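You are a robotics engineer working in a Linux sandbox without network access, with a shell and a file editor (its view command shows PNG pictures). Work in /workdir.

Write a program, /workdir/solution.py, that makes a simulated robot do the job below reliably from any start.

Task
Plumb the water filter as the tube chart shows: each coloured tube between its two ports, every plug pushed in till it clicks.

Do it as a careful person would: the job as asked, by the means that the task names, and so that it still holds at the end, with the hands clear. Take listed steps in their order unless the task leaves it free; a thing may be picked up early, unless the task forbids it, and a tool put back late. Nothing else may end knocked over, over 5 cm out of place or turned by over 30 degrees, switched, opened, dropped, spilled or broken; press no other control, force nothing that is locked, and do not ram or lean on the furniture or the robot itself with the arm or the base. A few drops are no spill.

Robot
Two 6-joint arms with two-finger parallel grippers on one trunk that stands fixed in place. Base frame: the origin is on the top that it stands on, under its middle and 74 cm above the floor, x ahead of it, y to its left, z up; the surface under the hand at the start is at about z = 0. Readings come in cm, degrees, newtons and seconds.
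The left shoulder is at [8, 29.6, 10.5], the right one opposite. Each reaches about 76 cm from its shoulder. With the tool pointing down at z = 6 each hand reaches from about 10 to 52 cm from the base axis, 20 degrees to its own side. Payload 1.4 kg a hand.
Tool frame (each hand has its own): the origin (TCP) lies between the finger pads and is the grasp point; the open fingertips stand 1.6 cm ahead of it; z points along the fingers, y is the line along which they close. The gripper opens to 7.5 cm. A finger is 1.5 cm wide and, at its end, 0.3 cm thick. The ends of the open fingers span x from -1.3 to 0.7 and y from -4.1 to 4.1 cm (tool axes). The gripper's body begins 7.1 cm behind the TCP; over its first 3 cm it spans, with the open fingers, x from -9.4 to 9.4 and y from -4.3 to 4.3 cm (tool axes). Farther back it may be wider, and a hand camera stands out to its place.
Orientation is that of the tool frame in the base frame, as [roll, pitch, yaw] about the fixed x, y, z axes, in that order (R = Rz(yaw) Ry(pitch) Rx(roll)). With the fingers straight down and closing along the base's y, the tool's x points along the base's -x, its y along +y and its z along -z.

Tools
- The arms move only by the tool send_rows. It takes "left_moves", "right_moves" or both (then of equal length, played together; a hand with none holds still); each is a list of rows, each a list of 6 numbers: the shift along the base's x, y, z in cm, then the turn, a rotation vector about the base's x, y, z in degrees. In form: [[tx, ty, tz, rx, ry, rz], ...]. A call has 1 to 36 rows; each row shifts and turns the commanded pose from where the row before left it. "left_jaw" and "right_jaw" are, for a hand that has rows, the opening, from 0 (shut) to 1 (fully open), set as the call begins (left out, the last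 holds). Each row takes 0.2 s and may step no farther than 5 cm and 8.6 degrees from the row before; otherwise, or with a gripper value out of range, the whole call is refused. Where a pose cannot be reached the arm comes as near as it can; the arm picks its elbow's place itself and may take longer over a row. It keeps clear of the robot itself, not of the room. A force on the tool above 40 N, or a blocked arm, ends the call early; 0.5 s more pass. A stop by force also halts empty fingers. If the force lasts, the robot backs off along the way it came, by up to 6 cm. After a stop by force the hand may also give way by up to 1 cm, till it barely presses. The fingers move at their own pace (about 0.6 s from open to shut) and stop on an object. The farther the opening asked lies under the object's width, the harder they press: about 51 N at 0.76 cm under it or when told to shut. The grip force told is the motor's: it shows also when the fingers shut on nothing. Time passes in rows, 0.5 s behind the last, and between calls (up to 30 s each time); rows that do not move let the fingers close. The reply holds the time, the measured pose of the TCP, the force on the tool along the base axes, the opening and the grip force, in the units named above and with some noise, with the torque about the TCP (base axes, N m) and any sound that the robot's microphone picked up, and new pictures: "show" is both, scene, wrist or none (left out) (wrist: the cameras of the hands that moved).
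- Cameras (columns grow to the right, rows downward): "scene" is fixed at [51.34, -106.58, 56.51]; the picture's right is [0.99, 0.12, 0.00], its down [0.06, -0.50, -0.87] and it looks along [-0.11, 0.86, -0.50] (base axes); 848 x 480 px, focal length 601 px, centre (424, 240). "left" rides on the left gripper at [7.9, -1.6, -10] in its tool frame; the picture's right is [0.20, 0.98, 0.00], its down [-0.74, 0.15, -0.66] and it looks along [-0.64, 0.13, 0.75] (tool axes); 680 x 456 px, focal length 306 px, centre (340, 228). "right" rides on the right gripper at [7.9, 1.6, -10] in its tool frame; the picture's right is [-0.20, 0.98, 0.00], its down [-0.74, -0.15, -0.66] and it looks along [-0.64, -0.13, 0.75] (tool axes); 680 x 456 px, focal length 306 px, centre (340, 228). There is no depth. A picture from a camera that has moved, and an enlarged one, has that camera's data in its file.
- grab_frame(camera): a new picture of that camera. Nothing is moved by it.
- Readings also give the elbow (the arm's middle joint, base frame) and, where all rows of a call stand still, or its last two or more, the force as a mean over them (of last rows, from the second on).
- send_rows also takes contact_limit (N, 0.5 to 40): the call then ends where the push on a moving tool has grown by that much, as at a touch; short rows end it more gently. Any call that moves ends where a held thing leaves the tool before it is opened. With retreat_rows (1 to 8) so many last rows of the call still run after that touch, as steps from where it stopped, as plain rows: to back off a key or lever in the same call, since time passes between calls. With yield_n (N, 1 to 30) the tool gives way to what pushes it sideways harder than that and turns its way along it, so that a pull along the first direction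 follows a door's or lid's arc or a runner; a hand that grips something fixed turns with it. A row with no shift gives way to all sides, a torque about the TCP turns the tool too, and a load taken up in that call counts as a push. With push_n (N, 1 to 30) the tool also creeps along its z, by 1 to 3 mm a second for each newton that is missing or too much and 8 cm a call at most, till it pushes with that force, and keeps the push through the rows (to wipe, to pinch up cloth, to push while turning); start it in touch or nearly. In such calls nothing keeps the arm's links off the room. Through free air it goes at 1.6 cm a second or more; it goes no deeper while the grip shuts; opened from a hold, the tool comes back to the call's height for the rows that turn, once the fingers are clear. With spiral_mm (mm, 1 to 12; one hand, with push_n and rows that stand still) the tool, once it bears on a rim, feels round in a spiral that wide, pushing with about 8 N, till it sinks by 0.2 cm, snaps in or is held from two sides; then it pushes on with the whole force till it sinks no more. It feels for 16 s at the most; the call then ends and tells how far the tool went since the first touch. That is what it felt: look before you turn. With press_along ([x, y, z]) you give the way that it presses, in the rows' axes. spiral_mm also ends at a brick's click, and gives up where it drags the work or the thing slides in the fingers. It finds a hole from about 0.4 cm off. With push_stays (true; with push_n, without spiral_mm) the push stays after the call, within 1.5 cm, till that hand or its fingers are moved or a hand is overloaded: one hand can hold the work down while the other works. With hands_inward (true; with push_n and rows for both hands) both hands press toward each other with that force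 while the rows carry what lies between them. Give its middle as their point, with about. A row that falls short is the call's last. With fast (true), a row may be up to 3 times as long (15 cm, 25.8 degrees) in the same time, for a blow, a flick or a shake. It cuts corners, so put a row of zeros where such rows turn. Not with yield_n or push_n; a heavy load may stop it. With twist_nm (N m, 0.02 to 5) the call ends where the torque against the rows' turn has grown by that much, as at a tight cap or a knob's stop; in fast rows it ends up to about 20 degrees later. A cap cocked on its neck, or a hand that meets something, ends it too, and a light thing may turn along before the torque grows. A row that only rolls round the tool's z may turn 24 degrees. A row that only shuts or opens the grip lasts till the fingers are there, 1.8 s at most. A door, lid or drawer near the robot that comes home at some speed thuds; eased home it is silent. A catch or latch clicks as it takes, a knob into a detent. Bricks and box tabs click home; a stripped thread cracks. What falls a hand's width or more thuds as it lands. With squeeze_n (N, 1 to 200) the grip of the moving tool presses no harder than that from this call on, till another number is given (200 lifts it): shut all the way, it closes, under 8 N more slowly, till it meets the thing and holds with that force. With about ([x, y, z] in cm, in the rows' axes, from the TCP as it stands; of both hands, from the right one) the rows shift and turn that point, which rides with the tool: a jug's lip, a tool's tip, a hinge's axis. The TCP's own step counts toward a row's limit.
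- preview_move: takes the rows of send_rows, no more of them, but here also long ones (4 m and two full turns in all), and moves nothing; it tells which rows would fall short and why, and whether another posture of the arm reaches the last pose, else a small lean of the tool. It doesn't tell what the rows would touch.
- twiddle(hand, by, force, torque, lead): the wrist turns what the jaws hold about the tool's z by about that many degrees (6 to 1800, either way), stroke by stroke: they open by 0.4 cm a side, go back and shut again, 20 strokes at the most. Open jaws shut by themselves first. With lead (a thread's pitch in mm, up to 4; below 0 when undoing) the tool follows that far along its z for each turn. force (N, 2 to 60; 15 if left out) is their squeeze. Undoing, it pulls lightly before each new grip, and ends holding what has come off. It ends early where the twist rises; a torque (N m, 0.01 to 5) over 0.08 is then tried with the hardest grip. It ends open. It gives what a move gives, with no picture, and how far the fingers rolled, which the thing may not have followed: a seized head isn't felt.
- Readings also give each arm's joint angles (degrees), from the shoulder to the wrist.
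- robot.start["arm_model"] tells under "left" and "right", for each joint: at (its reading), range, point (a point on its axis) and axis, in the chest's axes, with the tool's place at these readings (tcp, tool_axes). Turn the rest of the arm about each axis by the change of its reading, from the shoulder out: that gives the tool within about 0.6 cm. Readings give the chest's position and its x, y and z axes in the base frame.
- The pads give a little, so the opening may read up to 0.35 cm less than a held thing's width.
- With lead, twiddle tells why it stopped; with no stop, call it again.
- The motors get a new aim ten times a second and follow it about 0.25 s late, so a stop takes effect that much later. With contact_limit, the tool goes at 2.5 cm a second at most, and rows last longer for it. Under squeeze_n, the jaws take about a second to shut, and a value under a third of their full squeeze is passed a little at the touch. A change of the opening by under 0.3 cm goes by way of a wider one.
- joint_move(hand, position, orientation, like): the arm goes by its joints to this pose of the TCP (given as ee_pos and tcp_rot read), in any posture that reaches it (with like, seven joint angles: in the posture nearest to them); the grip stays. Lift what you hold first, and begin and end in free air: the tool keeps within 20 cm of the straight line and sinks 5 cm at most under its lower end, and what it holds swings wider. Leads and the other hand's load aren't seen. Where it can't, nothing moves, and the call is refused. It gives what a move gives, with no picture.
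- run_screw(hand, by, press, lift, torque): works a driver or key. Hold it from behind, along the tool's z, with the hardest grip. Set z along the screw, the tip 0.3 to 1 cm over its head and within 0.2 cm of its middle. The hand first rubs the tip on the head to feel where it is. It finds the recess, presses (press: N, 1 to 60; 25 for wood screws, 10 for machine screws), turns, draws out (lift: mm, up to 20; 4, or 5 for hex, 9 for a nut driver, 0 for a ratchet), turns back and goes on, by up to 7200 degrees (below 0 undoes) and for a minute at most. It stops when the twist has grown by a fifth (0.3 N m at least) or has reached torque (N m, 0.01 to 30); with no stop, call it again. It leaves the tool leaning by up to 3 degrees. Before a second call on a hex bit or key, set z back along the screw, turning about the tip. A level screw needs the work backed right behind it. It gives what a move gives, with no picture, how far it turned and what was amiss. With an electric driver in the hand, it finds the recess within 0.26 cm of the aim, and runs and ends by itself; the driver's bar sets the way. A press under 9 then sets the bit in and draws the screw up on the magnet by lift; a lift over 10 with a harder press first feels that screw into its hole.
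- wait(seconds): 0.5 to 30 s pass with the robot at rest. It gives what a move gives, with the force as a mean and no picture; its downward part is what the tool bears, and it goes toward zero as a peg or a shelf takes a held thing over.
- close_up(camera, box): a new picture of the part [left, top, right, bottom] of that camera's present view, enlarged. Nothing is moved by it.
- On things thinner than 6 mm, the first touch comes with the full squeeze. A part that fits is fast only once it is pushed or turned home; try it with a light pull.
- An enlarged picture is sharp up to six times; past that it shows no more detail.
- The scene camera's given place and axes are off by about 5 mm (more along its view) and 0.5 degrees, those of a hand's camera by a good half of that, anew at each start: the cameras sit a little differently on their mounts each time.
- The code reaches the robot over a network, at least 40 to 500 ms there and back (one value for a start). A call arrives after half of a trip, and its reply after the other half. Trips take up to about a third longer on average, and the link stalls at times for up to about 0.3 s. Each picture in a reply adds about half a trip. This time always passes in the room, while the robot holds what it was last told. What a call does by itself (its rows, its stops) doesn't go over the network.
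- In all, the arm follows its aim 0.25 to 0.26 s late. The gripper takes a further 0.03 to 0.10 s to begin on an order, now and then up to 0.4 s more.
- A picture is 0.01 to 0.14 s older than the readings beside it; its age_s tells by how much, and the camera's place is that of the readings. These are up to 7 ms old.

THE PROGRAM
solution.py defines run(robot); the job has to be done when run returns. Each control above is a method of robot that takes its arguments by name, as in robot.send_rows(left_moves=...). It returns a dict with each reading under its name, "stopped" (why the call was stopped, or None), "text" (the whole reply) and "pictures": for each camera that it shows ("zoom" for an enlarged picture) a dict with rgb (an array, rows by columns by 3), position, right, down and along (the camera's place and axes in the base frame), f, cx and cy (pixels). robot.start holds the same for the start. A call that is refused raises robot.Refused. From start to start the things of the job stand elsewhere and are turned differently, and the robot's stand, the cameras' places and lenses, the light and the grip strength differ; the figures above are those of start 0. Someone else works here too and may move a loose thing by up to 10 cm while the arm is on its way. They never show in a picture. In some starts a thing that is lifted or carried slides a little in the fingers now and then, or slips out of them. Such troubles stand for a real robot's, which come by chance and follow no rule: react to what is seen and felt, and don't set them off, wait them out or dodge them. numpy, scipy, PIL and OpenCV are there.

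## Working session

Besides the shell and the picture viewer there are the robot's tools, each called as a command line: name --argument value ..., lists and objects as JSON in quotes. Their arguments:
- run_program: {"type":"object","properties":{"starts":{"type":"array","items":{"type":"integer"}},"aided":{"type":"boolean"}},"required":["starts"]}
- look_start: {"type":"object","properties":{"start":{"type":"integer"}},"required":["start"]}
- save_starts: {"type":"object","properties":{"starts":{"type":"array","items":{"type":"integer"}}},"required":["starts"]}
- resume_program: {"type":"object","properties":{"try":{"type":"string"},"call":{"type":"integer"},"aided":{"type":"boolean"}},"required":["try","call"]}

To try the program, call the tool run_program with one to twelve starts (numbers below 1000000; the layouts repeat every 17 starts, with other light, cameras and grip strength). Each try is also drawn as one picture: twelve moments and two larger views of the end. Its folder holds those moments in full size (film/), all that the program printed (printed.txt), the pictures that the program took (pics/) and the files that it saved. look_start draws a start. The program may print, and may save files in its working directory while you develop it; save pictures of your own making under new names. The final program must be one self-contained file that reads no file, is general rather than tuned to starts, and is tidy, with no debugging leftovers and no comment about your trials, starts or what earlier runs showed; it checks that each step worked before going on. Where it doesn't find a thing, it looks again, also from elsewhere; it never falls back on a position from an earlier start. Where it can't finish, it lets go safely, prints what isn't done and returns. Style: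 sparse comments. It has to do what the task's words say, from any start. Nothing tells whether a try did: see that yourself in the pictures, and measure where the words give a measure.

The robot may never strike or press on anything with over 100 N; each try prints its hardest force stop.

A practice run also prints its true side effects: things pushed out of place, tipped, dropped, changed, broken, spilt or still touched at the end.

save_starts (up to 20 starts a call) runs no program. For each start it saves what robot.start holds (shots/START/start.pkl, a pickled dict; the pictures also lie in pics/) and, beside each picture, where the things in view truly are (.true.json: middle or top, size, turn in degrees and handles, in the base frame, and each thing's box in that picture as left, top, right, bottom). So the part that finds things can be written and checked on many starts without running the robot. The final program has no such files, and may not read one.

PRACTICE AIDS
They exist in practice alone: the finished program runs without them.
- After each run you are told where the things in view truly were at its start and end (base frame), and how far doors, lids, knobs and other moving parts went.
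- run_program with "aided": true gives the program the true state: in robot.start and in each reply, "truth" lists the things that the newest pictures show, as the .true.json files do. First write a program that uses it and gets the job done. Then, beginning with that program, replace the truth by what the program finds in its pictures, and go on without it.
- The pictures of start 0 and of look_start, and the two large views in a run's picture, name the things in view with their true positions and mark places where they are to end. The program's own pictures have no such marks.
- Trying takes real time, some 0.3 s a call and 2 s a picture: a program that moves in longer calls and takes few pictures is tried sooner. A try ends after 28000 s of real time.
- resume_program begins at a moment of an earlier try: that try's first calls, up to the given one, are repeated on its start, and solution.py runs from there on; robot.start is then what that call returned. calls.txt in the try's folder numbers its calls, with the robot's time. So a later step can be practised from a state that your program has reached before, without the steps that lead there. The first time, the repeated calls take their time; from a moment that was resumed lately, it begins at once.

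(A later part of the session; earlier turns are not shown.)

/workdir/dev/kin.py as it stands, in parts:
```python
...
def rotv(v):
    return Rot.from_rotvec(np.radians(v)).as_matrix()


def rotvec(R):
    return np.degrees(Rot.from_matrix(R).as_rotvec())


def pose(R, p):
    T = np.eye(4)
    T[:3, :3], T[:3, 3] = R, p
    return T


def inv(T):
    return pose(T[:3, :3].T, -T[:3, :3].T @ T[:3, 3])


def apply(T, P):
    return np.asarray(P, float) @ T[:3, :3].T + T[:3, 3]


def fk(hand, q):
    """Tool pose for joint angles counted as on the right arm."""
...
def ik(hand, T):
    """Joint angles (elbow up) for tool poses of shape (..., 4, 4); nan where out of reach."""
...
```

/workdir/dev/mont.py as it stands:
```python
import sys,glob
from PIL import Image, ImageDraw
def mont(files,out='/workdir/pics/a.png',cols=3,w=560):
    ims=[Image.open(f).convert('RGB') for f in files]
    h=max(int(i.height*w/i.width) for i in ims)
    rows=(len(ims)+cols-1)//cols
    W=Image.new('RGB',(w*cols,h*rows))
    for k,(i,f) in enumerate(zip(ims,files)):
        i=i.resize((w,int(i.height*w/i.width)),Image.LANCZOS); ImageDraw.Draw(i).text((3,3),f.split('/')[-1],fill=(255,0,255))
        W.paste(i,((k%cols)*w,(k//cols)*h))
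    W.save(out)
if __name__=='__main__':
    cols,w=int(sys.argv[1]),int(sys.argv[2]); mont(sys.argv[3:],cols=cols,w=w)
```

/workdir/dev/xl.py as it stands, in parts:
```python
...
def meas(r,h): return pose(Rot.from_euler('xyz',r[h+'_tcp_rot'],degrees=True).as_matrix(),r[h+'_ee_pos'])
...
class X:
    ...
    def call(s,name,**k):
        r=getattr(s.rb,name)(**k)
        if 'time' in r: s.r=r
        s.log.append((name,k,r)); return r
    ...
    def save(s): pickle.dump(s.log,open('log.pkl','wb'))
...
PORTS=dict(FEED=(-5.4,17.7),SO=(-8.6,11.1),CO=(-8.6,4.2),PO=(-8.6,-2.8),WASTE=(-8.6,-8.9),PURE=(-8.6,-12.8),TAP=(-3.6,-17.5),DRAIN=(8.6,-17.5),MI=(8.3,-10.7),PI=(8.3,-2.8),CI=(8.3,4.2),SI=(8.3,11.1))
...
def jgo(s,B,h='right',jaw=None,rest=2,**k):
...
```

View /workdir/pics/a.png

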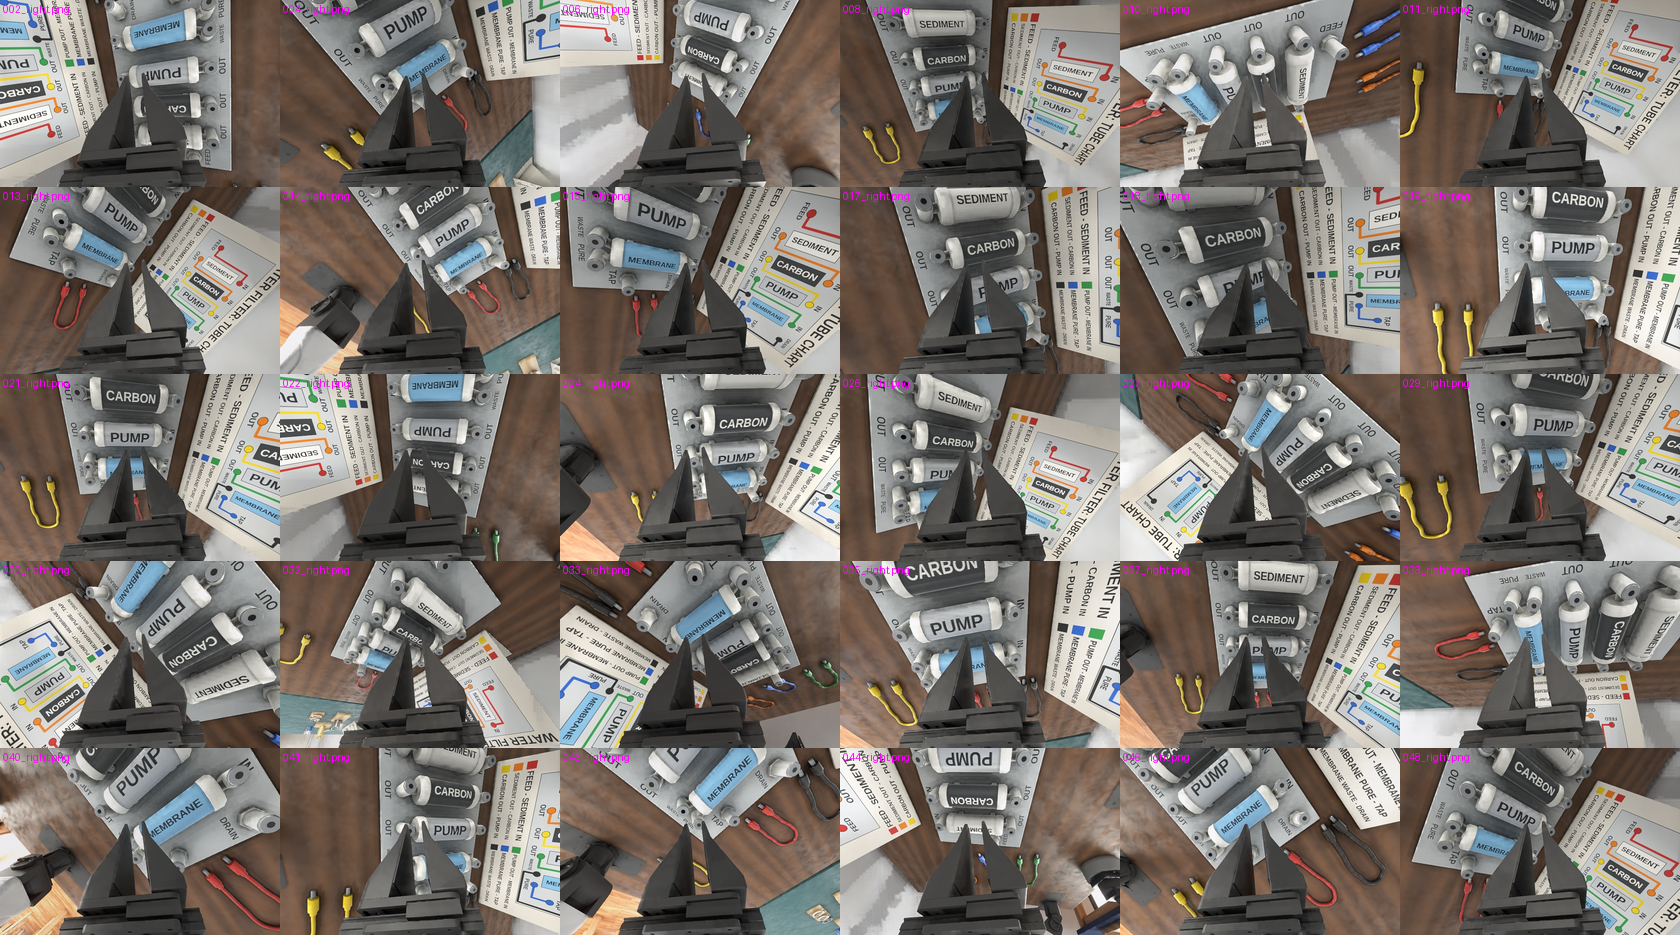

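```bash
cd /workdir/dev; cat > vis0.py <<'EOF'
from xl import *
import cv2
from scipy import ndimage
from scipy.optimize import least_squares
NAMES=list(PORTS)
def cam_pose(p): return pose(np.stack([p['right'],p['down'],p['along']],1),p['position'])
def ortho(R):
    u,_,v=np.linalg.svd(R); return u@v
def proj(p,C,P):
    Q=apply(inv(C),P); z=np.maximum(Q[...,2],1e-3)
    return np.stack([p['cx']+p['f']*Q[...,0]/z,p['cy']+p['f']*Q[...,1]/z],-1)
def sample(img,uv):
    return cv2.remap(img,uv[...,0].astype(np.float32)-.5,uv[...,1].astype(np.float32)-.5,cv2.INTER_LINEAR,borderValue=np.nan if img.dtype==np.float32 else 0)
def disc(r0,r1,res,n):
    y,x=np.mgrid[-n:n+1,-n:n+1]*res; r=np.hypot(x,y)
    k=np.clip((r1-r)/res+.5,0,1)*np.clip((r-r0)/res+.5,0,1) if r0>0 else np.clip((r1-r)/res+.5,0,1)
    return (k/k.sum()).astype(np.float32)
def port_response(g,res):
    n=int(1.0/res)+1
    ok=np.isfinite(g); g=np.nan_to_num(g)
    hole=cv2.filter2D(g,-1,disc(0,.3,res,n)); k=disc(.42,.8,res,n)
    ring=cv2.filter2D(g,-1,k); sd=np.sqrt(np.maximum(cv2.filter2D(g*g,-1,k)-ring**2,0))
    hs=np.sqrt(np.maximum(cv2.filter2D(g*g,-1,disc(0,.22,res,n))-cv2.filter2D(g,-1,disc(0,.22,res,n))**2,0))
    s=(ring-hole)/(sd+.5*hs+.06*ring+1)
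    s[cv2.filter2D(ok.astype(np.float32),-1,k)<.999]=0
    return s,(ring-hole)
def find_ports(p,C,res=.07):
    g=p['rgb'].astype(np.float32).mean(2)
    X,Y=np.meshgrid(np.arange(-14,14,res),np.arange(-23,23,res),indexing='ij')
    P=np.stack([X,Y,np.full_like(X,6.1)],-1)
    s,d=port_response(sample(g,proj(p,C,P)),res)
    pk=np.argwhere((s==ndimage.maximum_filter(s,15))&(s>1.2))
    return P[tuple(pk.T)],s[tuple(pk.T)]
def refine_port(p,g,C,P0,res=.025):
    n=52
    X,Y=np.meshgrid(np.arange(-n,n+1)*res,np.arange(-n,n+1)*res,indexing='ij')
    P=P0+np.stack([X,Y,0*X],-1)
    s,d=port_response(sample(g,proj(p,C,P)),res)
    m=10; w=d[n-m:n+m+1,n-m:n+m+1]; i,j=np.unravel_index(w.argmax(),w.shape)
    if not(0<i<2*m and 0<j<2*m): return None,0
    di=.5*(w[i-1,j]-w[i+1,j])/(w[i-1,j]-2*w[i,j]+w[i+1,j]); dj=.5*(w[i,j-1]-w[i,j+1])/(w[i,j-1]-2*w[i,j]+w[i,j+1])
    return proj(p,C,P0+np.array([i-m+di,j-m+dj,0])*res),s[n-m+i,n-m+j]
def tw(v): return pose(rotv(v[3:]),v[:3])
def pnp(p,C,P,U,prior=(1.5,4)):
    w=np.r_[[1/prior[0]]*3,[1/prior[1]]*3]*.3
    r=least_squares(lambda v:np.r_[(proj(p,C@tw(v),P)-U).ravel(),v*w],np.zeros(6),loss='soft_l1',f_scale=.7)
    return C@tw(r.x)
def match(p,C,M):
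    Q,s=find_ports(p,C)
    if len(Q)<3: return C,[],[]
    best=(0,None)
    U=proj(p,C,Q)
    for a in range(len(Q)):
      for b in range(a):
        for i in np.where(np.linalg.norm(M-Q[a],axis=1)<3.5)[0]:
          for j in np.where(np.linalg.norm(M-Q[b],axis=1)<3.5)[0]:
            if i==j: continue
            q=Q[:,0]+1j*Q[:,1]; m=M[:,0]+1j*M[:,1]
            k=(m[i]-m[j])/(q[a]-q[b])
            if abs(k-1)>.15: continue
            D=np.abs((m[i]+k*(q-q[a]))[:,None]-m)
            sc=(np.clip(1-D.min(1)/1.2,0,1)*np.minimum(s,3)).sum()
            if sc>best[0]: best=(sc,D)
    if best[1] is None: return C,[],[]
    D=best[1]; ok=D.min(1)<1.0
    C=pnp(p,C,M[D.argmin(1)[ok]],U[ok])
    g=p['rgb'].astype(np.float32).mean(2)
    for it in range(2):
        ids,us=[],[]
        for i,m in enumerate(M):
            u,sc=refine_port(p,g,C,m)
            if sc>1.3: ids.append(i); us.append(u)
        if len(ids)>=3: C=pnp(p,C,M[ids],np.array(us))
    return C,ids,np.array(us)
EOF
cat > m3.py <<'EOF'
from vis0 import *
log=pickle.load(open('../runs/006_start12/log.pkl','rb'))
B=pose(rotv([0,0,-2]),[37.1,-28.1,0]); M=np.array([[*PORTS[n],6.1] for n in NAMES])
obs=[]
for name,k,r in log:
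    if 'right' not in r.get('pictures',{}): continue
    p=r['pictures']['right']; C0=cam_pose(p); C0[:3,:3]=ortho(C0[:3,:3])
    C,ids,us=match(p,inv(B)@C0,M)
    if len(ids)>=4:
        obs.append(dict(p={k:v for k,v in p.items() if k!='rgb'},C=C,ids=ids,us=us,C0=C0,T=meas(r,'right'),q=r['right_joint angles']))
print(len(obs),[len(o['ids']) for o in obs])
def res(v):
    Mm=M+v[:36].reshape(12,3)
    out=[(proj(o['p'],o['C']@tw(v[36+6*i:42+6*i]),Mm[o['ids']])-o['us']).ravel() for i,o in enumerate(obs)]
    return np.concatenate(out+[v[:36]*np.tile([1,1,3],12)])
r=least_squares(res,np.zeros(36+6*len(obs)),loss='soft_l1',f_scale=.5)
print(np.median(np.abs(r.fun)),np.abs(r.fun).max())
for n,m in zip(NAMES,M+r.x[:36].reshape(12,3)): print(n,m)
for i,o in enumerate(obs): o['C']=o['C']@tw(r.x[36+6*i:42+6*i])
pickle.dump((obs,M+r.x[:36].reshape(12,3)),open('cal12.pkl','wb'))
for o in obs:
    E=B@o['C']; D=inv(o['C0'])@E; Tt=E@inv(o['C0'])@o['T']
    print(len(o['ids']),np.array(o['q'])[[0,1,3,4,5,6]].round(),'tcp err',Tt[:3,3]-o['T'][:3,3],'rot',rotvec(E[:3,:3]@o['C0'][:3,:3].T))
print(np.mean([inv(o['T'])@o['C0'] for o in obs],0).round(4).tolist())
EOF
time python3 m3.py
```

```text
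30 [6, 4, 6, 9, 8, 8, 6, 6, 6, 6, 4, 5, 7, 7, 6, 8, 7, 6, 5, 5, 9, 6, 7, 9, 4, 6, 5, 6, 6, 7]
0.02805427873146016 0.6488331509212344
FEED [-5.25 17.71  6.11]
SO [-8.7  11.11  6.1 ]
CO [-8.67  4.12  6.09]
PO [-8.63 -2.88  6.1 ]
WASTE [-8.6  -8.97  6.1 ]
PURE [ -8.58 -12.77   6.1 ]
TAP [ -3.56 -17.44   6.1 ]
DRAIN [  8.42 -17.38   6.11]
MI [  8.39 -10.79   6.1 ]
PI [ 8.35 -2.8   6.1 ]
CI [8.31 4.19 6.11]
SI [ 8.3  11.2   6.08]
6 [ 22.   4.  98.  75. 121. -61.] tcp err [0.24 0.52 0.04] rot [-3.86  2.64  4.01]
4 [-42. -24. 127.  54.  62.  70.] tcp err [ 0.37  0.64 -1.12] rot [-1.67  2.54  3.14]
6 [ 34. -31. 115.  69. 110. -77.] tcp err [ 0.06  0.04 -0.55] rot [-5.04  0.61  3.04]
9 [ 2. -4. 86. 75. 81. 86.] tcp err [ 0.12  0.12 -0.91] rot [-3.82  1.36  3.61]
8 [  6. -10. 109.  72.  82.  12.] tcp err [ 0.27  0.18 -0.43] rot [-3.14  1.3   4.1 ]
8 [-38.  -7.  92.  83.  59.  26.] tcp err [ 0.34  0.81 -0.74] rot [-1.67  1.96  3.81]
6 [-31.   2.  86.  81.  60.  14.] tcp err [ 0.36  0.77 -0.62] rot [-1.89  1.89  3.63]
6 [-15. -27. 111.  80.  78. 101.] tcp err [-0.07 -0.08 -1.01] rot [-2.72  2.11  3.69]
6 [-25.   4.  91.  70.  66.  38.] tcp err [ 0.38  0.79 -0.79] rot [-2.26  2.11  3.74]
6 [-26. -18. 132.  52.  51.  69.] tcp err [ 0.36  0.52 -1.12] rot [-2.61  1.25  3.05]
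4 [-25. -17. 132.  38.  53.  73.] tcp err [ 0.47  0.52 -1.17] rot [-2.72  1.48  2.51]
5 [-37.  -3. 112.  75.  61.  42.] tcp err [ 0.31  0.8  -0.73] rot [-1.26  1.3   4.68]
7 [-16.   0.  92.  78.  73.  64.] tcp err [ 0.11  0.31 -0.8 ] rot [-2.4   1.89  4.01]
7 [ 21.  -7. 100.  75. 112. -74.] tcp err [-0.02  0.36 -0.22] rot [-4.05  2.04  3.85]
6 [ -1. -21. 117.  72.  84.  84.] tcp err [ 0.07 -0.08 -0.78] rot [-3.21  1.67  4.25]
8 [ -5. -21. 117.  53.  68.  64.] tcp err [ 0.34  0.3  -1.02] rot [-3.72  1.15  2.78]
7 [ 13.   2.  93.  83. 117. -25.] tcp err [0.42 0.44 0.03] rot [-3.15  2.7   4.19]
6 [-27. -20. 120.  61.  70.  49.] tcp err [ 0.25  0.56 -0.84] rot [-2.31  2.32  3.66]
5 [ 20.  15.  89.  80. 121. -24.] tcp err [0.51 0.48 0.12] rot [-3.24  2.32  4.25]
5 [26.  1. 90. 81. 97. 70.] tcp err [-1.19 -1.31  0.45] rot [-1.39 -0.6   7.56]
9 [-19.  11.  84.  83.  85. -76.] tcp err [ 0.05  1.18 -0.26] rot [-1.37  2.42  4.82]
6 [-17.   9.  96.  69.  78.  77.] tcp err [ 0.02  0.33 -0.76] rot [-2.22  2.09  4.33]
7 [-1. -4. 96. 81. 79. 79.] tcp err [ 0.08 -0.04 -0.78] rot [-2.97  1.36  4.19]
9 [-14.  -5. 103.  75.  90. -10.] tcp err [ 0.26  0.72 -0.26] rot [-1.84  2.51  4.61]
4 [-38.  14.  98.  84.  66.  86.] tcp err [-0.07  0.98 -0.76] rot [-0.72  0.43  5.24]
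6 [-40. -16. 125.  71.  51.  35.] tcp err [ 0.31  0.85 -0.83] rot [-1.59  1.27  4.02]
5 [-33. -17. 112.  74.  82.  97.] tcp err [-0.13  0.35 -0.89] rot [-1.11  2.89  4.04]
6 [ 15.  -5.  93.  81.  88. -79.] tcp err [-0.24  0.32 -0.33] rot [-3.46  1.21  4.15]
6 [-45.  14.  92.  76.  57.  76.] tcp err [ 0.36  1.11 -1.06] rot [-0.95  1.67  4.48]
7 [-21.   3.  94.  75.  61.  29.] tcp err [ 0.28  0.62 -0.68] rot [-2.19  1.49  3.83]
[[-0.204, -0.7384, -0.6427, 7.8787], [0.979, -0.154, -0.1338, 1.5959], [-0.0002, -0.6565, 0.7543, -10.0987], [0.0, 0.0, 0.0, 1.0]]
real	0m27.520s
user	0m28.396s
sys	0m0.856s
```

```bash
cd /workdir/dev; cat > m4.py <<'EOF'
from vis0 import *
np.set_printoptions(precision=3)
obs,M=pickle.load(open('cal12.pkl','rb'))
a=np.degrees(np.arctan2(M[1,0]-M[4,0]+M[11,0]-M[8,0],M[1,1]-M[4,1]+M[11,1]-M[8,1])); M2=M@rotv([0,0,a]).T
M2[:,0]-=(M2[1:6,0].mean()+M2[8:,0].mean())/2
print(a);print(M2.tolist().__repr__()[:0],M2.T)
obs=[o for i,o in enumerate(obs) if i!=19]
B=pose(rotv([0,0,-2]),[37.1,-28.1,0])
CT=np.mean([inv(o['T'])@o['C0'] for o in obs],0); CT[:3,:3]=ortho(CT[:3,:3])
Q=np.array([ik('right',o['T']) for o in obs])
dQ=np.sign(np.diff(Q,axis=0,prepend=Q[:1]))
def grav(q):
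    # approx gravity torque per joint by numerical derivative of potential
    def U(q):
        T=fk('right',q); a,f=np.radians(q[1]),np.radians(q[1]+q[2]-FORE_ANGLE); e=UPPER*np.cos(a)
        return 1.5*e/2+1.0*(e+FORE*np.cos(f)/2)+.5*(e+FORE*np.cos(f))+.4*apply(T,[-4.4,0,-16.6])[2]+.8*apply(T,[-4,0,-9])[2]
    return np.array([(U(q+.01*e)-U(q))/np.radians(.01) for e in np.eye(6)])*.098
G=np.array([grav(q) for q in Q])
print(G.mean(0),G.std(0))
def fit(use,sig):
    def res(v):
        d=dict(off=np.zeros(6),cam=np.zeros(6),g=np.zeros(6),b=np.zeros(6),sc=np.zeros(6),base=np.zeros(6))
        for i,k in enumerate(use): d[k]=v[3+6*i:9+6*i]
        Bb=B@tw([v[0],v[1],0,0,0,v[2]])
        out=[]
        for o,q,g,s in zip(obs,Q,G,dQ):
            C=tw(d['base'])@fk('right',q+d['off']+d['g']*g+d['b']*s+d['sc']*(q-Q.mean(0))/57)@CT@tw(d['cam'])
            D=inv(C)@Bb@o['C']; out.append(np.r_[D[:3,3]/.1,rotvec(D[:3,:3])/.3])
        return np.r_[np.ravel(out),v[:3]/[.05,.05,.3],v[3:]/np.repeat(sig,6)]
    r=least_squares(res,np.zeros(3+6*len(use)))
    e=r.fun[:6*len(obs)].reshape(-1,6)*[.1,.1,.1,.3,.3,.3]
    print(use,'rms',e.std(0)); print(r.x[:3],{k:r.x[3+6*i:9+6*i] for i,k in enumerate(use)})
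fit(['off','cam'],[3,.5])
fit(['off','cam','g'],[3,.5,1])
fit(['off','cam','g','b'],[3,.5,1,1])
fit(['off','cam','g','sc'],[3,.5,1,1])
fit(['off','cam','g','b','base'],[3,.5,1,1,1])
EOF
time python3 m4.py
```

```text
-0.25876470534717866
 [[ -5.02   -8.498  -8.498  -8.491  -8.488  -8.49   -3.493   8.494   8.493   8.491   8.484   8.504]
 [ 17.731  11.152   4.161  -2.837  -8.934 -12.731 -17.426 -17.421 -10.828  -2.833   4.154  11.16 ]
 [  6.113   6.103   6.094   6.098   6.099   6.097   6.1     6.105   6.103   6.101   6.107   6.081]]
[ 0.    -4.64  -5.576 -0.235 -0.124  0.005] [0.    1.819 0.22  0.246 0.213 0.011]
['off', 'cam'] rms [0.089 0.101 0.081 0.236 0.252 0.157]
[-0.282 -0.047  0.362] {'off': array([ 1.882,  0.612, -0.909,  2.326,  2.421, -2.96 ]), 'cam': array([ 0.454, -0.205,  0.653,  0.071,  0.19 , -0.067])}
['off', 'cam', 'g'] rms [0.081 0.101 0.067 0.223 0.213 0.164]
[-0.235 -0.043  0.375] {'off': array([ 1.896,  0.89 , -3.963,  2.369,  2.451, -2.969]), 'cam': array([ 0.462, -0.229,  0.685,  0.032,  0.217, -0.046]), 'g': array([-0.   ,  0.035, -0.518, -0.123,  0.344,  0.093])}
['off', 'cam', 'g', 'b'] rms [0.068 0.083 0.065 0.234 0.175 0.173]
[-0.211 -0.042  0.412] {'off': array([ 1.908,  1.001, -3.926,  2.329,  2.437, -2.997]), 'cam': array([ 0.466, -0.209,  0.666, -0.011,  0.219, -0.046]), 'g': array([ 0.   ,  0.04 , -0.511, -0.072,  0.422,  0.253]), 'b': array([-0.172,  0.   ,  0.018,  0.011, -0.002, -0.003])}
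['off', 'cam', 'g', 'sc'] rms [0.076 0.085 0.058 0.208 0.226 0.199]
[-0.168 -0.039  0.426] {'off': array([ 1.945,  0.915, -3.921,  2.165,  2.386, -2.966]), 'cam': array([ 0.47 , -0.176,  0.646, -0.044,  0.204, -0.059]), 'g': array([-0.   ,  0.004, -0.511, -0.289,  0.27 ,  0.285]), 'sc': array([-0.489, -0.185,  0.4  ,  0.789,  0.119,  0.094])}
['off', 'cam', 'g', 'b', 'base'] rms [0.048 0.03  0.017 0.099 0.135 0.079]
[-0.002 -0.001  0.005] {'off': array([ 0.787,  0.314, -0.254,  1.986,  2.495, -3.208]), 'cam': array([ 0.498, -0.037,  0.457, -0.063,  0.186, -0.093]), 'g': array([-0.   , -0.021, -0.128, -0.555, -0.734,  0.105]), 'b': array([-0.135, -0.03 , -0.031, -0.044, -0.02 , -0.037]), 'base': array([ 0.779,  0.305, -0.156,  0.114, -0.991,  0.526])}
real	0m12.041s
user	0m12.163s
sys	0m0.080s
```

```bash
cd /workdir
cd dev; cat > m5.py <<'EOF'
from vis0 import *
CT=np.array([[-0.204, -0.7384, -0.6427, 7.8787], [0.979, -0.154, -0.1338, 1.5959], [-0.0002, -0.6565, 0.7543, -10.0987], [0.0, 0.0, 0.0, 1.0]])
p=dict(f=306.1,cx=340,cy=228)
def foot(q):
    T=fk('right',q);C=T@CT
    out=[]
    for u in [(0,0),(340,0),(680,0),(0,180),(340,180),(680,180)]:
        d=C[:3,:3]@[(u[0]-340)/306,(u[1]-228)/306,1]; out.append((C[:3,3]-d*C[2,3]/d[2])[:2].round())
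    print(q,'tcp',T[:3,3].round(),'cam',C[:3,3].round(),'low',apply(T,GP)[:,2].min().round(),np.array(out).astype(int).tolist())
for q in [(0,-10,90,80,135,-95),(0,-10,90,80,45,95),(0,-10,90,80,120,-95),(0,-10,90,80,60,95),(0,-30,100,80,90,0),(0,-40,120,82,90,0),(0,-20,110,82,90,0),(-30,-10,90,80,135,-95),(30,-10,90,80,45,95),(-60,-10,90,80,135,-95),(60,-10,90,80,45,95),(-30,-10,90,80,45,95),(30,-10,90,80,135,-95)]: foot(np.array(q))
EOF
python3 m5.py
```

```text
[  0 -10  90  80 135 -95] tcp [ 32. -45.  32.] cam [ 27. -43.  43.] low 28.0 [[165, -137], [44, -83], [6, -67], [166, -75], [46, -54], [8, -48]]
[  0 -10  90  80  45  95] tcp [ 32. -15.  32.] cam [ 30. -17.  44.] low 28.0 [[-3, 27], [45, 24], [112, 18], [-5, 2], [39, -6], [99, -16]]
[  0 -10  90  80 120 -95] tcp [ 34. -42.  28.] cam [ 28. -44.  40.] low 26.0 [[120, -87], [43, -65], [12, -55], [145, -50], [46, -43], [10, -40]]
[  0 -10  90  80  60  95] tcp [ 34. -18.  28.] cam [ 31. -16.  41.] low 26.0 [[9, 10], [45, 5], [100, -3], [2, -7], [40, -17], [97, -32]]
[  0 -30 100  80  90   0] tcp [ 24. -30.  24.] cam [ 12. -28.  29.] low 23.0 [[25, -57], [32, -29], [41, 6], [46, -87], [66, -35], [98, 50]]
[  0 -40 120  82  90   0] tcp [ 17. -30.  17.] cam [  7. -28.  24.] low 15.0 [[12, -50], [17, -29], [22, -5], [25, -68], [35, -32], [47, 12]]
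[  0 -20 110  82  90   0] tcp [ 22. -30.  17.] cam [ 13. -28.  26.] low 15.0 [[14, -51], [19, -29], [24, -5], [27, -67], [35, -32], [43, 6]]
[-30 -10  90  80 135 -95] tcp [ 21. -56.  32.] cam [ 18. -52.  43.] low 28.0 [[91, -202], [12, -95], [-13, -61], [122, -149], [29, -71], [-1, -46]]
[ 30 -10  90  80  45  95] tcp [21. -4. 32.] cam [20. -7. 44.] low 28.0 [[-30, 15], [13, 36], [74, 65], [-20, -8], [22, 7], [80, 29]]
[-60 -10  90  80 135 -95] tcp [  6. -60.  32.] cam [  5. -55.  43.] low 28.0 [[-7, -221], [-21, -89], [-26, -48], [47, -191], [5, -77], [-8, -40]]
[ 60 -10  90  80  45  95] tcp [ 6.  0. 32.] cam [ 7. -2. 44.] low 28.0 [[-48, -9], [-21, 30], [17, 86], [-27, -24], [1, 10], [40, 57]]
[-30 -10  90  80  45  95] tcp [ 36. -30.  32.] cam [ 34. -31.  44.] low 28.0 [[27, 24], [66, -3], [122, -41], [12, 3], [46, -25], [93, -64]]
[ 30 -10  90  80 135 -95] tcp [ 36. -30.  32.] cam [ 31. -31.  43.] low 28.0 [[197, -43], [65, -57], [24, -62], [167, 11], [53, -31], [16, -44]]
```

```bash
cd /workdir; cat > solution.py <<'EOF'
import sys,time,io,contextlib; sys.path.insert(0,'/workdir/dev')
from xl import *
def run(robot):
  x=X(robot)
  with open('moves.txt','w') as f, contextlib.redirect_stdout(f):
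    q=ik('left',x.T('left'))
    x.jgo(fk('left',[q[0],-15,95,75,90,0]),h='left')
    x.jgo(fk('left',[0,-10,60,50,90,0]),h='left')
    q=ik('right',x.T())
    x.jgo(fk('right',[q[0],-20,100,82,90,0]),jaw=0)
    for q in [(-40,-20,97,85,135,-100),(-10,-15,92,85,130,-95),(25,-15,92,85,135,-100),(45,-5,85,85,130,-95),(0,-25,105,84,90,0),(-50,-15,92,85,45,100),(-20,-15,92,85,50,95),(10,-15,92,85,45,100),(35,-15,92,85,50,95)]:
        x.jgo(fk('right',q),show='wrist')
    x.call('grab_frame',camera='scene')
  x.save()
EOF
```

```text
(no output)
```

run_program --starts '[0,1,9]'

```text
start 0: the program ran to its end; ended at 39 s after 13 calls; force stops 0; side effects: none; picture: runs/007_start0/film.png
truly, at the start (base frame, cm): red tube middle [57.6, -50.6, 0.4]; red tube plug middle [50.1, -45.1, 0.8], turned 41.0 degrees; red tube plug middle [54.3, -41.9, 0.8], turned -147.0 degrees; orange tube middle [17.2, 17.8, 0.4]; orange tube plug middle [20.6, 8.3, 0.8], turned -156.0 degrees; orange tube plug middle [24.8, 11.3, 0.8], turned 46.0 degrees; yellow tube middle [48.8, -55.0, 0.4]; yellow tube plug middle [40.8, -48.8, 0.8], turned 42.0 degrees; yellow tube plug middle [44.9, -45.7, 0.8], turned -147.0 degrees; green tube plug middle [2.1, -10.4, 0.8], turned 59.0 degrees; blue tube middle [8.1, 1.9, 0.5]; blue tube plug middle [12.5, -4.0, 0.8], turned -127.0 degrees; blue tube plug middle [15.3, 0.4, 0.8], turned 61.0 degrees; black tube middle [70.3, -37.0, 0.4]; black tube plug middle [60.6, -33.7, 0.8], turned 61.0 degrees; black tube plug middle [63.5, -29.4, 0.8], turned -128.0 degrees
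truly, at the end (base frame, cm): red tube middle [57.6, -50.6, 0.4]; red tube plug middle [50.1, -45.1, 0.8], turned 41.0 degrees; red tube plug middle [54.3, -41.9, 0.8], turned -147.0 degrees; orange tube middle [17.2, 17.8, 0.4]; orange tube plug middle [20.6, 8.3, 0.8], turned -156.0 degrees; orange tube plug middle [24.8, 11.3, 0.8], turned 46.0 degrees; yellow tube middle [48.8, -55.0, 0.4]; yellow tube plug middle [40.8, -48.8, 0.8], turned 42.0 degrees; yellow tube plug middle [44.9, -45.7, 0.8], turned -147.0 degrees; green tube middle [-7.3, -6.5, 0.4]; green tube plug middle [-1.0, -14.5, 0.8], turned -133.0 degrees; green tube plug middle [2.1, -10.4, 0.8], turned 59.0 degrees; blue tube middle [8.1, 1.9, 0.5]; blue tube plug middle [12.5, -4.0, 0.8], turned -127.0 degrees; blue tube plug middle [15.3, 0.4, 0.8], turned 61.0 degrees; black tube middle [70.3, -37.0, 0.4]

start 1: the program ran to its end; ended at 35 s after 13 calls; force stops 0; side effects: none; picture: runs/007_start1/film.png
truly, at the start (base frame, cm): red tube middle [36.5, -65.4, 0.4]; red tube plug middle [36.1, -56.1, 0.8], turned -10.0 degrees; red tube plug middle [41.2, -57.4, 0.8], turned 162.0 degrees; orange tube middle [49.8, 8.9, 0.4]; orange tube plug middle [48.7, -1.1, 0.8], turned 179.0 degrees; orange tube plug middle [53.9, -0.3, 0.8], turned 20.0 degrees; yellow tube middle [14.9, -55.6, 0.4]; yellow tube plug middle [12.7, -45.7, 0.8], turned 2.0 degrees; yellow tube plug middle [17.9, -46.0, 0.8], turned 173.0 degrees; green tube middle [27.5, 10.5, 0.4]; green tube plug middle [25.0, 0.6, 0.8], turned 175.0 degrees; green tube plug middle [30.2, 0.6, 0.8], turned 7.0 degrees; blue tube middle [37.5, 10.2, 0.5]; blue tube plug middle [33.7, 4.0,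 0.8], turned 166.0 degrees; blue tube plug middle [38.8, 3.0, 0.8], turned -6.0 degrees; black tube middle [47.5, -66.6, 0.4]
truly, at the end (base frame, cm): red tube middle [36.5, -65.4, 0.4]; red tube plug middle [36.1, -56.1, 0.8], turned -10.0 degrees; red tube plug middle [41.2, -57.4, 0.8], turned 162.0 degrees; orange tube middle [49.8, 8.9, 0.4]; orange tube plug middle [48.7, -1.1, 0.8], turned 179.0 degrees; orange tube plug middle [53.9, -0.3, 0.8], turned 20.0 degrees; yellow tube middle [14.9, -55.6, 0.4]; yellow tube plug middle [12.7, -45.7, 0.8], turned 2.0 degrees; yellow tube plug middle [17.9, -46.0, 0.8], turned 173.0 degrees; green tube middle [27.5, 10.5, 0.4]; green tube plug middle [25.0, 0.6, 0.8], turned 175.0 degrees; green tube plug middle [30.2, 0.6, 0.8], turned 7.0 degrees; blue tube middle [37.5, 10.2, 0.5]; blue tube plug middle [33.7, 4.0, 0.8], turned 166.0 degrees; blue tube plug middle [38.8, 3.0, 0.8], turned -6.0 degrees; black tube middle [47.5, -66.6, 0.4]

start 9: the program ran to its end; ended at 35 s after 13 calls; force stops 0; side effects: none; picture: runs/007_start9/film.png
truly, at the start (base frame, cm): red tube middle [67.9, -39.8, 1.0]; red tube plug middle [58.9, -37.4, 0.8], turned -101.0 degrees; red tube plug middle [61.0, -33.8, 0.7], turned -115.0 degrees; orange tube middle [29.5, 25.4, 0.4]; orange tube plug middle [30.2, 15.4, 0.8], turned -171.0 degrees; orange tube plug middle [35.1, 17.1, 0.8], turned 30.0 degrees; yellow tube middle [55.6, -53.0, 0.4]; yellow tube plug middle [51.1, -43.9, 0.8], turned 16.0 degrees; yellow tube plug middle [56.2, -42.9, 0.8], turned -173.0 degrees; green tube middle [10.1, 8.4, 0.4]; green tube plug middle [10.5, -1.8, 0.8], turned -169.0 degrees; blue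 tube middle [20.5, 13.8, 0.5]; blue tube plug middle [22.4, 6.8, 0.8], turned -148.0 degrees; black tube middle [72.5, -36.6, 0.6]; black tube plug middle [65.9, -29.0, 0.8], turned -124.0 degrees; black tube plug middle [69.5, -26.8, 0.7], turned -149.0 degrees
truly, at the end (base frame, cm): red tube middle [67.9, -39.8, 1.0]; red tube plug middle [58.9, -37.4, 0.8], turned -101.0 degrees; red tube plug middle [61.0, -33.8, 0.7], turned -115.0 degrees; orange tube middle [29.5, 25.4, 0.4]; orange tube plug middle [30.2, 15.4, 0.8], turned -171.0 degrees; orange tube plug middle [35.1, 17.1, 0.8], turned 30.0 degrees; yellow tube middle [55.6, -53.0, 0.4]; yellow tube plug middle [51.1, -43.9, 0.8], turned 16.0 degrees; yellow tube plug middle [56.2, -42.9, 0.8], turned -173.0 degrees; green tube middle [10.1, 8.4, 0.4]; green tube plug middle [10.5, -1.8, 0.8], turned -169.0 degrees; green tube plug middle [15.5, -0.3, 0.8], turned 23.0 degrees; blue tube middle [20.5, 13.8, 0.5]; blue tube plug middle [22.4, 6.8, 0.8], turned -148.0 degrees; blue tube plug middle [26.6, 9.8, 0.8], turned 40.0 degrees; black tube middle [72.5, -36.6, 0.6]
```

```bash
cd /workdir/runs; cat 007*/moves.txt | cut -c1-200; python3 /workdir/dev/mont.py 5 340 $(for d in 007* 008* 009*; do ls $d/pics/*right.png | tail -9; ls $d/pics/*scene.png | tail -1; done)
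```

```text
jgo [29.95 25.22 22.53] err [-0.17  0.09 -0.27] [-0.01  0.41  0.05] F [0.1, 0.7, -0.3] None []
jgo [41.23 30.   48.34] err [-3.82 -4.26 -6.09] [ -3.13  16.58 -10.31] F [-13.4, -12.9, -10.4] None []
jgo [ 15.06 -47.04  21.26] err [ 0.05 -0.2  -0.01] [ 0.   -0.    0.19] F [-0.4, -1.1, 0.7] None []
jgo [ 12.71 -54.98  31.59] err [-0.06  0.14 -0.21] [ 0.17 -0.28 -0.31] F [-1.1, 0.9, -1.1] None []
jgo [ 26.61 -47.9   31.  ] err [-0.37  0.07  0.11] [-0.35  0.25 -0.23] F [-0.4, -0.6, -1.0] None []
jgo [ 33.46 -33.55  32.29] err [ 0.3  -0.12  0.03] [0.46 0.24 0.35] F [0.2, 0.5, 0.2] None []
jgo [ 35.48 -20.39  30.33] err [ 0.28 -0.05  0.18] [-0.3  -0.63 -0.24] F [-0.1, -1.2, -1.4] None []
jgo [ 22.32 -30.    20.28] err [-0.2   0.21 -0.05] [-0.38 -0.3   0.69] F [0.3, 0.4, 0.7] None []
jgo [ 32.39 -38.39  32.29] err [-0.15  0.05 -0.27] [-0.05  0.54 -0.27] F [0.0, 0.0, -0.7] None []
jgo [ 32.8  -24.81  31.  ] err [ 0.05 -0.12  0.22] [ 0.89 -0.21 -0.29] F [0.4, -2.5, 0.3] None []
jgo [ 26.46 -11.34  32.29] err [ 0.19 -0.15 -0.16] [-0.59 -0.6  -0.15] F [0.5, -0.2, 0.7] None []
jgo [17.12 -5.07 31.  ] err [0.   0.24 0.24] [ 0.07  0.97 -0.32] F [-0.3, 0.7, -0.8] None []
jgo [30.42 29.83 22.53] err [-0.03  0.02  0.09] [0.09 0.4  0.15] F [0.8, 0.1, 1.1] None []
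jgo [41.23 30.   48.34] err [-0.04  0.02 -0.18] [ 0.28  0.1  -0.32] F [0.9, -0.4, -1.2] None []
jgo [ 16.09 -46.45  21.26] err [-0.09 -0.09 -0.18] [0.12 0.19 0.26] F [0.7, -1.2, -1.5] None []
jgo [ 12.71 -54.98  31.59] err [ 0.08  0.11 -0.08] [ 0.68 -0.19 -0.63] F [-0.2, 0.2, 0.3] None []
jgo [ 26.61 -47.9   31.  ] err [ 0.18 -0.18  0.27] [-0.77 -0.99  0.35] F [-0.6, -0.8, -0.8] None []
jgo [ 33.46 -33.55  32.29] err [-0.14  0.21 -0.11] [0.41 0.37 0.21] F [-0.5, -1.5, -0.5] None []
jgo [ 35.48 -20.39  30.33] err [-0.13 -0.42  0.19] [-0.98  0.38 -0.37] F [-1.4, -1.3, -1.1] None []
jgo [ 22.32 -30.    20.28] err [0.12 0.37 0.02] [-0.58 -0.2  -0.07] F [0.3, -0.1, 0.5] None []
jgo [ 32.39 -38.39  32.29] err [-0.02 -0.02 -0.26] [-0.24 -0.07 -0.04] F [0.4, 0.0, -0.9] None []
jgo [ 32.8  -24.81  31.  ] err [-0.2   0.05  0.16] [ 0.72  0.45 -0.18] F [-0.1, -1.0, 0.3] None []
jgo [ 26.46 -11.34  32.29] err [ 0.16 -0.08 -0.12] [-0.22 -0.43 -0.08] F [0.1, 0.3, 0.3] None []
jgo [17.12 -5.07 31.  ] err [-0.14 -0.03  0.12] [ 0.19  0.25 -0.13] F [-0.5, -0.5, 0.4] None []
jgo [30.42 29.79 22.53] err [ 0.03 -0.03 -0.25] [0.1  0.9  0.34] F [0.4, -0.2, -0.5] None []
jgo [41.23 30.   48.34] err [-0.16 -0.01  0.16] [ 0.4  -0.41 -0.13] F [1.6, 1.0, 2.4] None []
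jgo [ 17.77 -45.29  21.26] err [ 0.04 -0.12 -0.14] [0.16 0.12 0.31] F [-0.1, -0.3, -0.6] None []
jgo [ 12.71 -54.98  31.59] err [-0.07  0.14 -0.18] [ 0.35 -0.96 -0.35] F [-0.7, 0.4, -0.2] None []
jgo [ 26.61 -47.9   31.  ] err [-0.21 -0.07  0.29] [-0.82  0.73 -0.19] F [-0.6, -0.4, -1.2] None []
jgo [ 33.46 -33.55  32.29] err [0.26 0.15 0.19] [ 0.62 -0.15  0.38] F [0.8, -0.6, -1.2] None []
jgo [ 35.48 -20.39  30.33] err [-0.09 -0.12 -0.14] [-0.55 -0.16 -0.19] F [-0.3, -1.0, -0.9] None []
jgo [ 22.32 -30.    20.28] err [0.12 0.03 0.01] [-0.67 -0.3   0.31] F [0.2, 0.5, 0.9] None []
jgo [ 32.39 -38.39  32.29] err [-0.2   0.08 -0.23] [-0.21  0.1  -0.39] F [0.0, 0.8, -0.5] None []
jgo [ 32.8  -24.81  31.  ] err [ 0.17 -0.11  0.3 ] [ 0.54  0.09 -0.5 ] F [-0.1, -0.3, -0.8] None []
jgo [ 26.46 -11.34  32.29] err [ 0.03 -0.15 -0.14] [-0.48 -0.21  0.11] F [0.9, -1.7, 0.9] None []
jgo [17.12 -5.07 31.  ] err [0.08 0.16 0.09] [0.38 0.63 0.1 ] F [0.3, 0.1, 0.1] None []ls: cannot access '008*/pics/*right.png': No such file or directory
ls: cannot access '008*/pics/*scene.png': No such file or directory
ls: cannot access '009*/pics/*right.png': No such file or directory
ls: cannot access '009*/pics/*scene.png': No such file or directory
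```

View /workdir/pics/a.png

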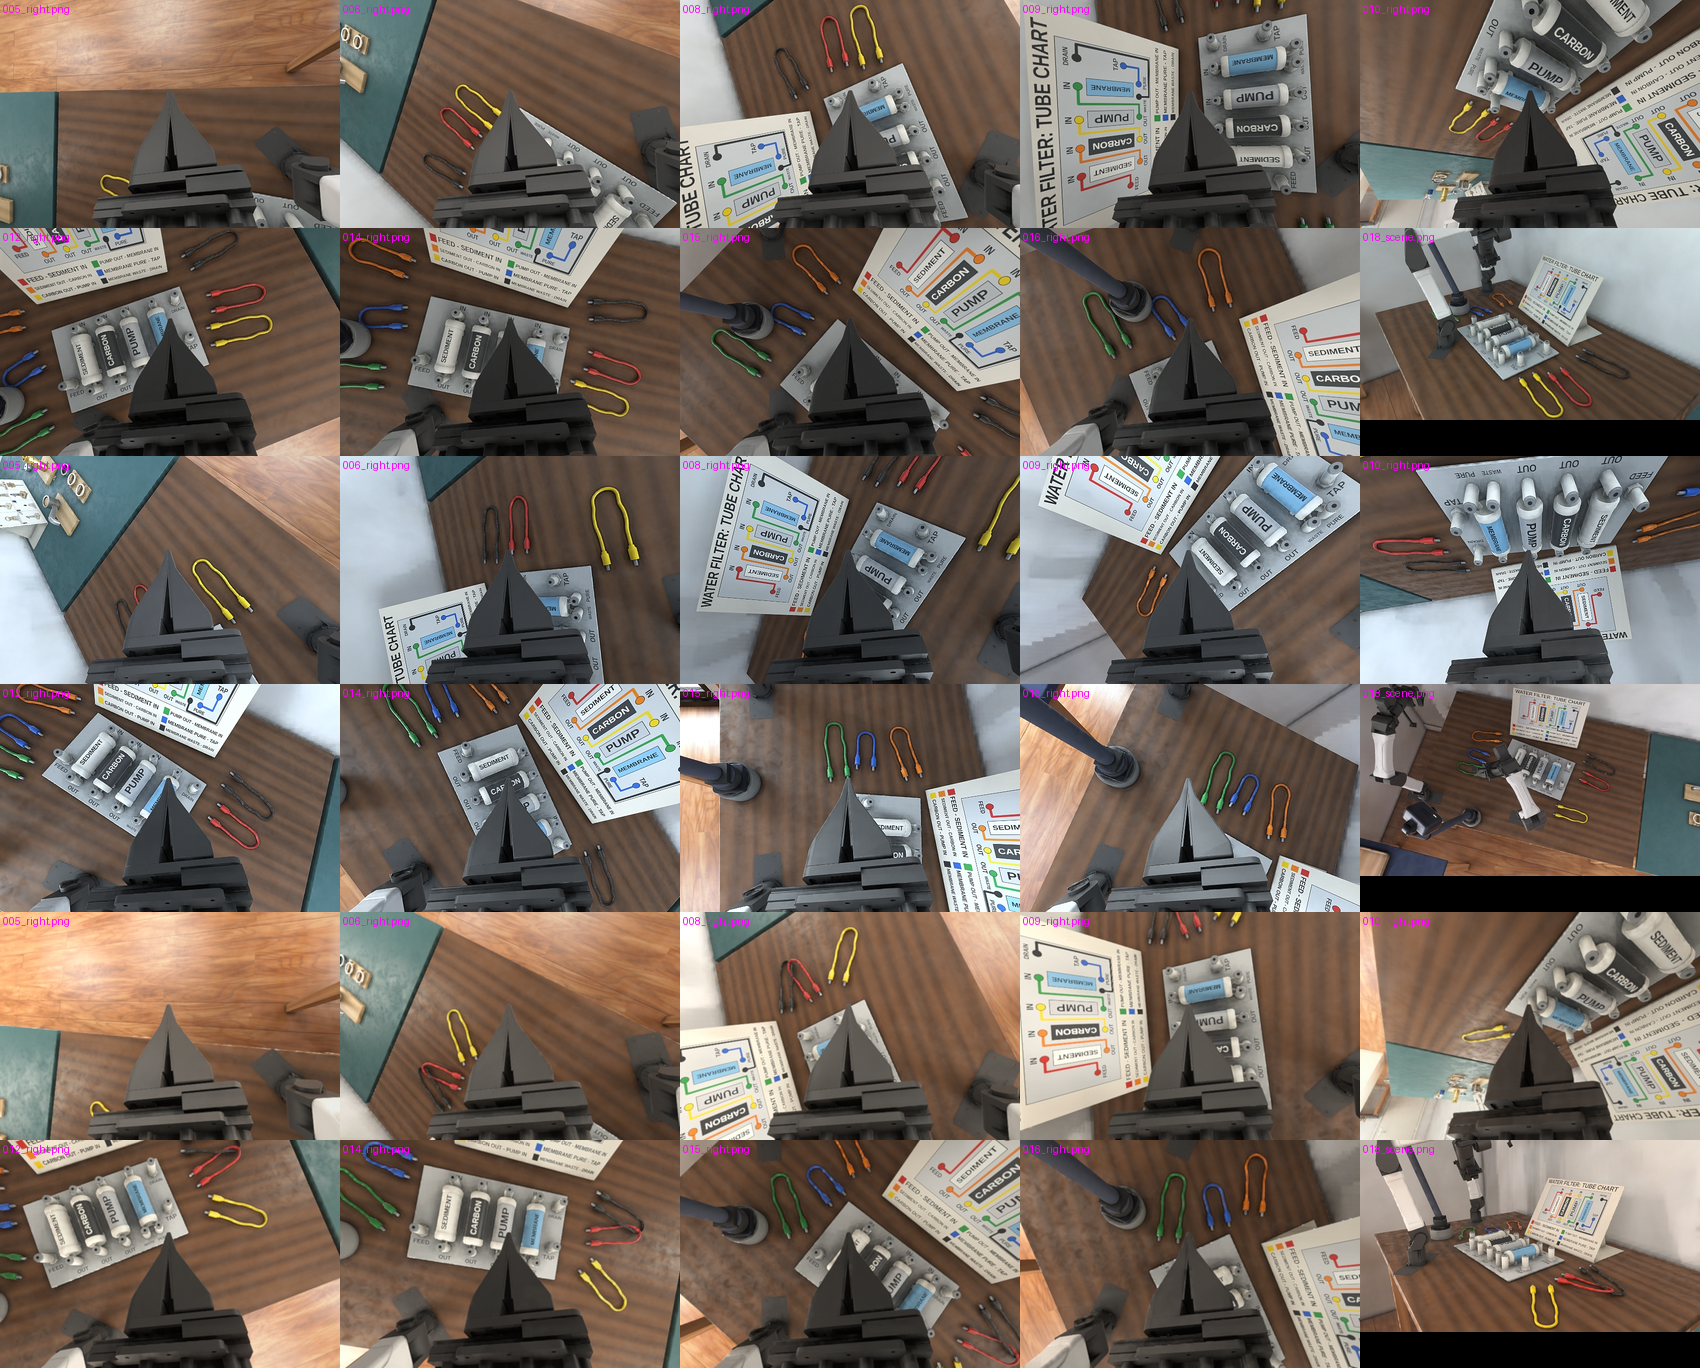

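```bash
cd /workdir
cat > solution.py <<'EOF'
import sys,time,io,contextlib; sys.path.insert(0,'/workdir/dev')
from xl import *
def run(robot):
  x=X(robot)
  with open('moves.txt','w') as f, contextlib.redirect_stdout(f):
    q=ik('left',x.T('left'))
    x.jgo(fk('left',[q[0],-15,110,80,90,0]),h='left')
    x.jgo(fk('left',[-5,-22,88,85,90,0]),h='left')
    q=ik('right',x.T())
    x.jgo(fk('right',[q[0],-20,100,82,90,0]),jaw=0)
    for q in [(-10,-15,92,85,130,-95),(25,-15,92,85,135,-100),(45,-5,85,85,130,-95),(0,-25,105,84,90,0),(-50,-15,92,85,45,100),(-20,-15,92,85,50,95),(15,-15,92,85,45,100)]:
        x.jgo(fk('right',q),show='wrist')
    x.call('grab_frame',camera='scene')
  x.save()
EOF
```

```text
(no output)
```

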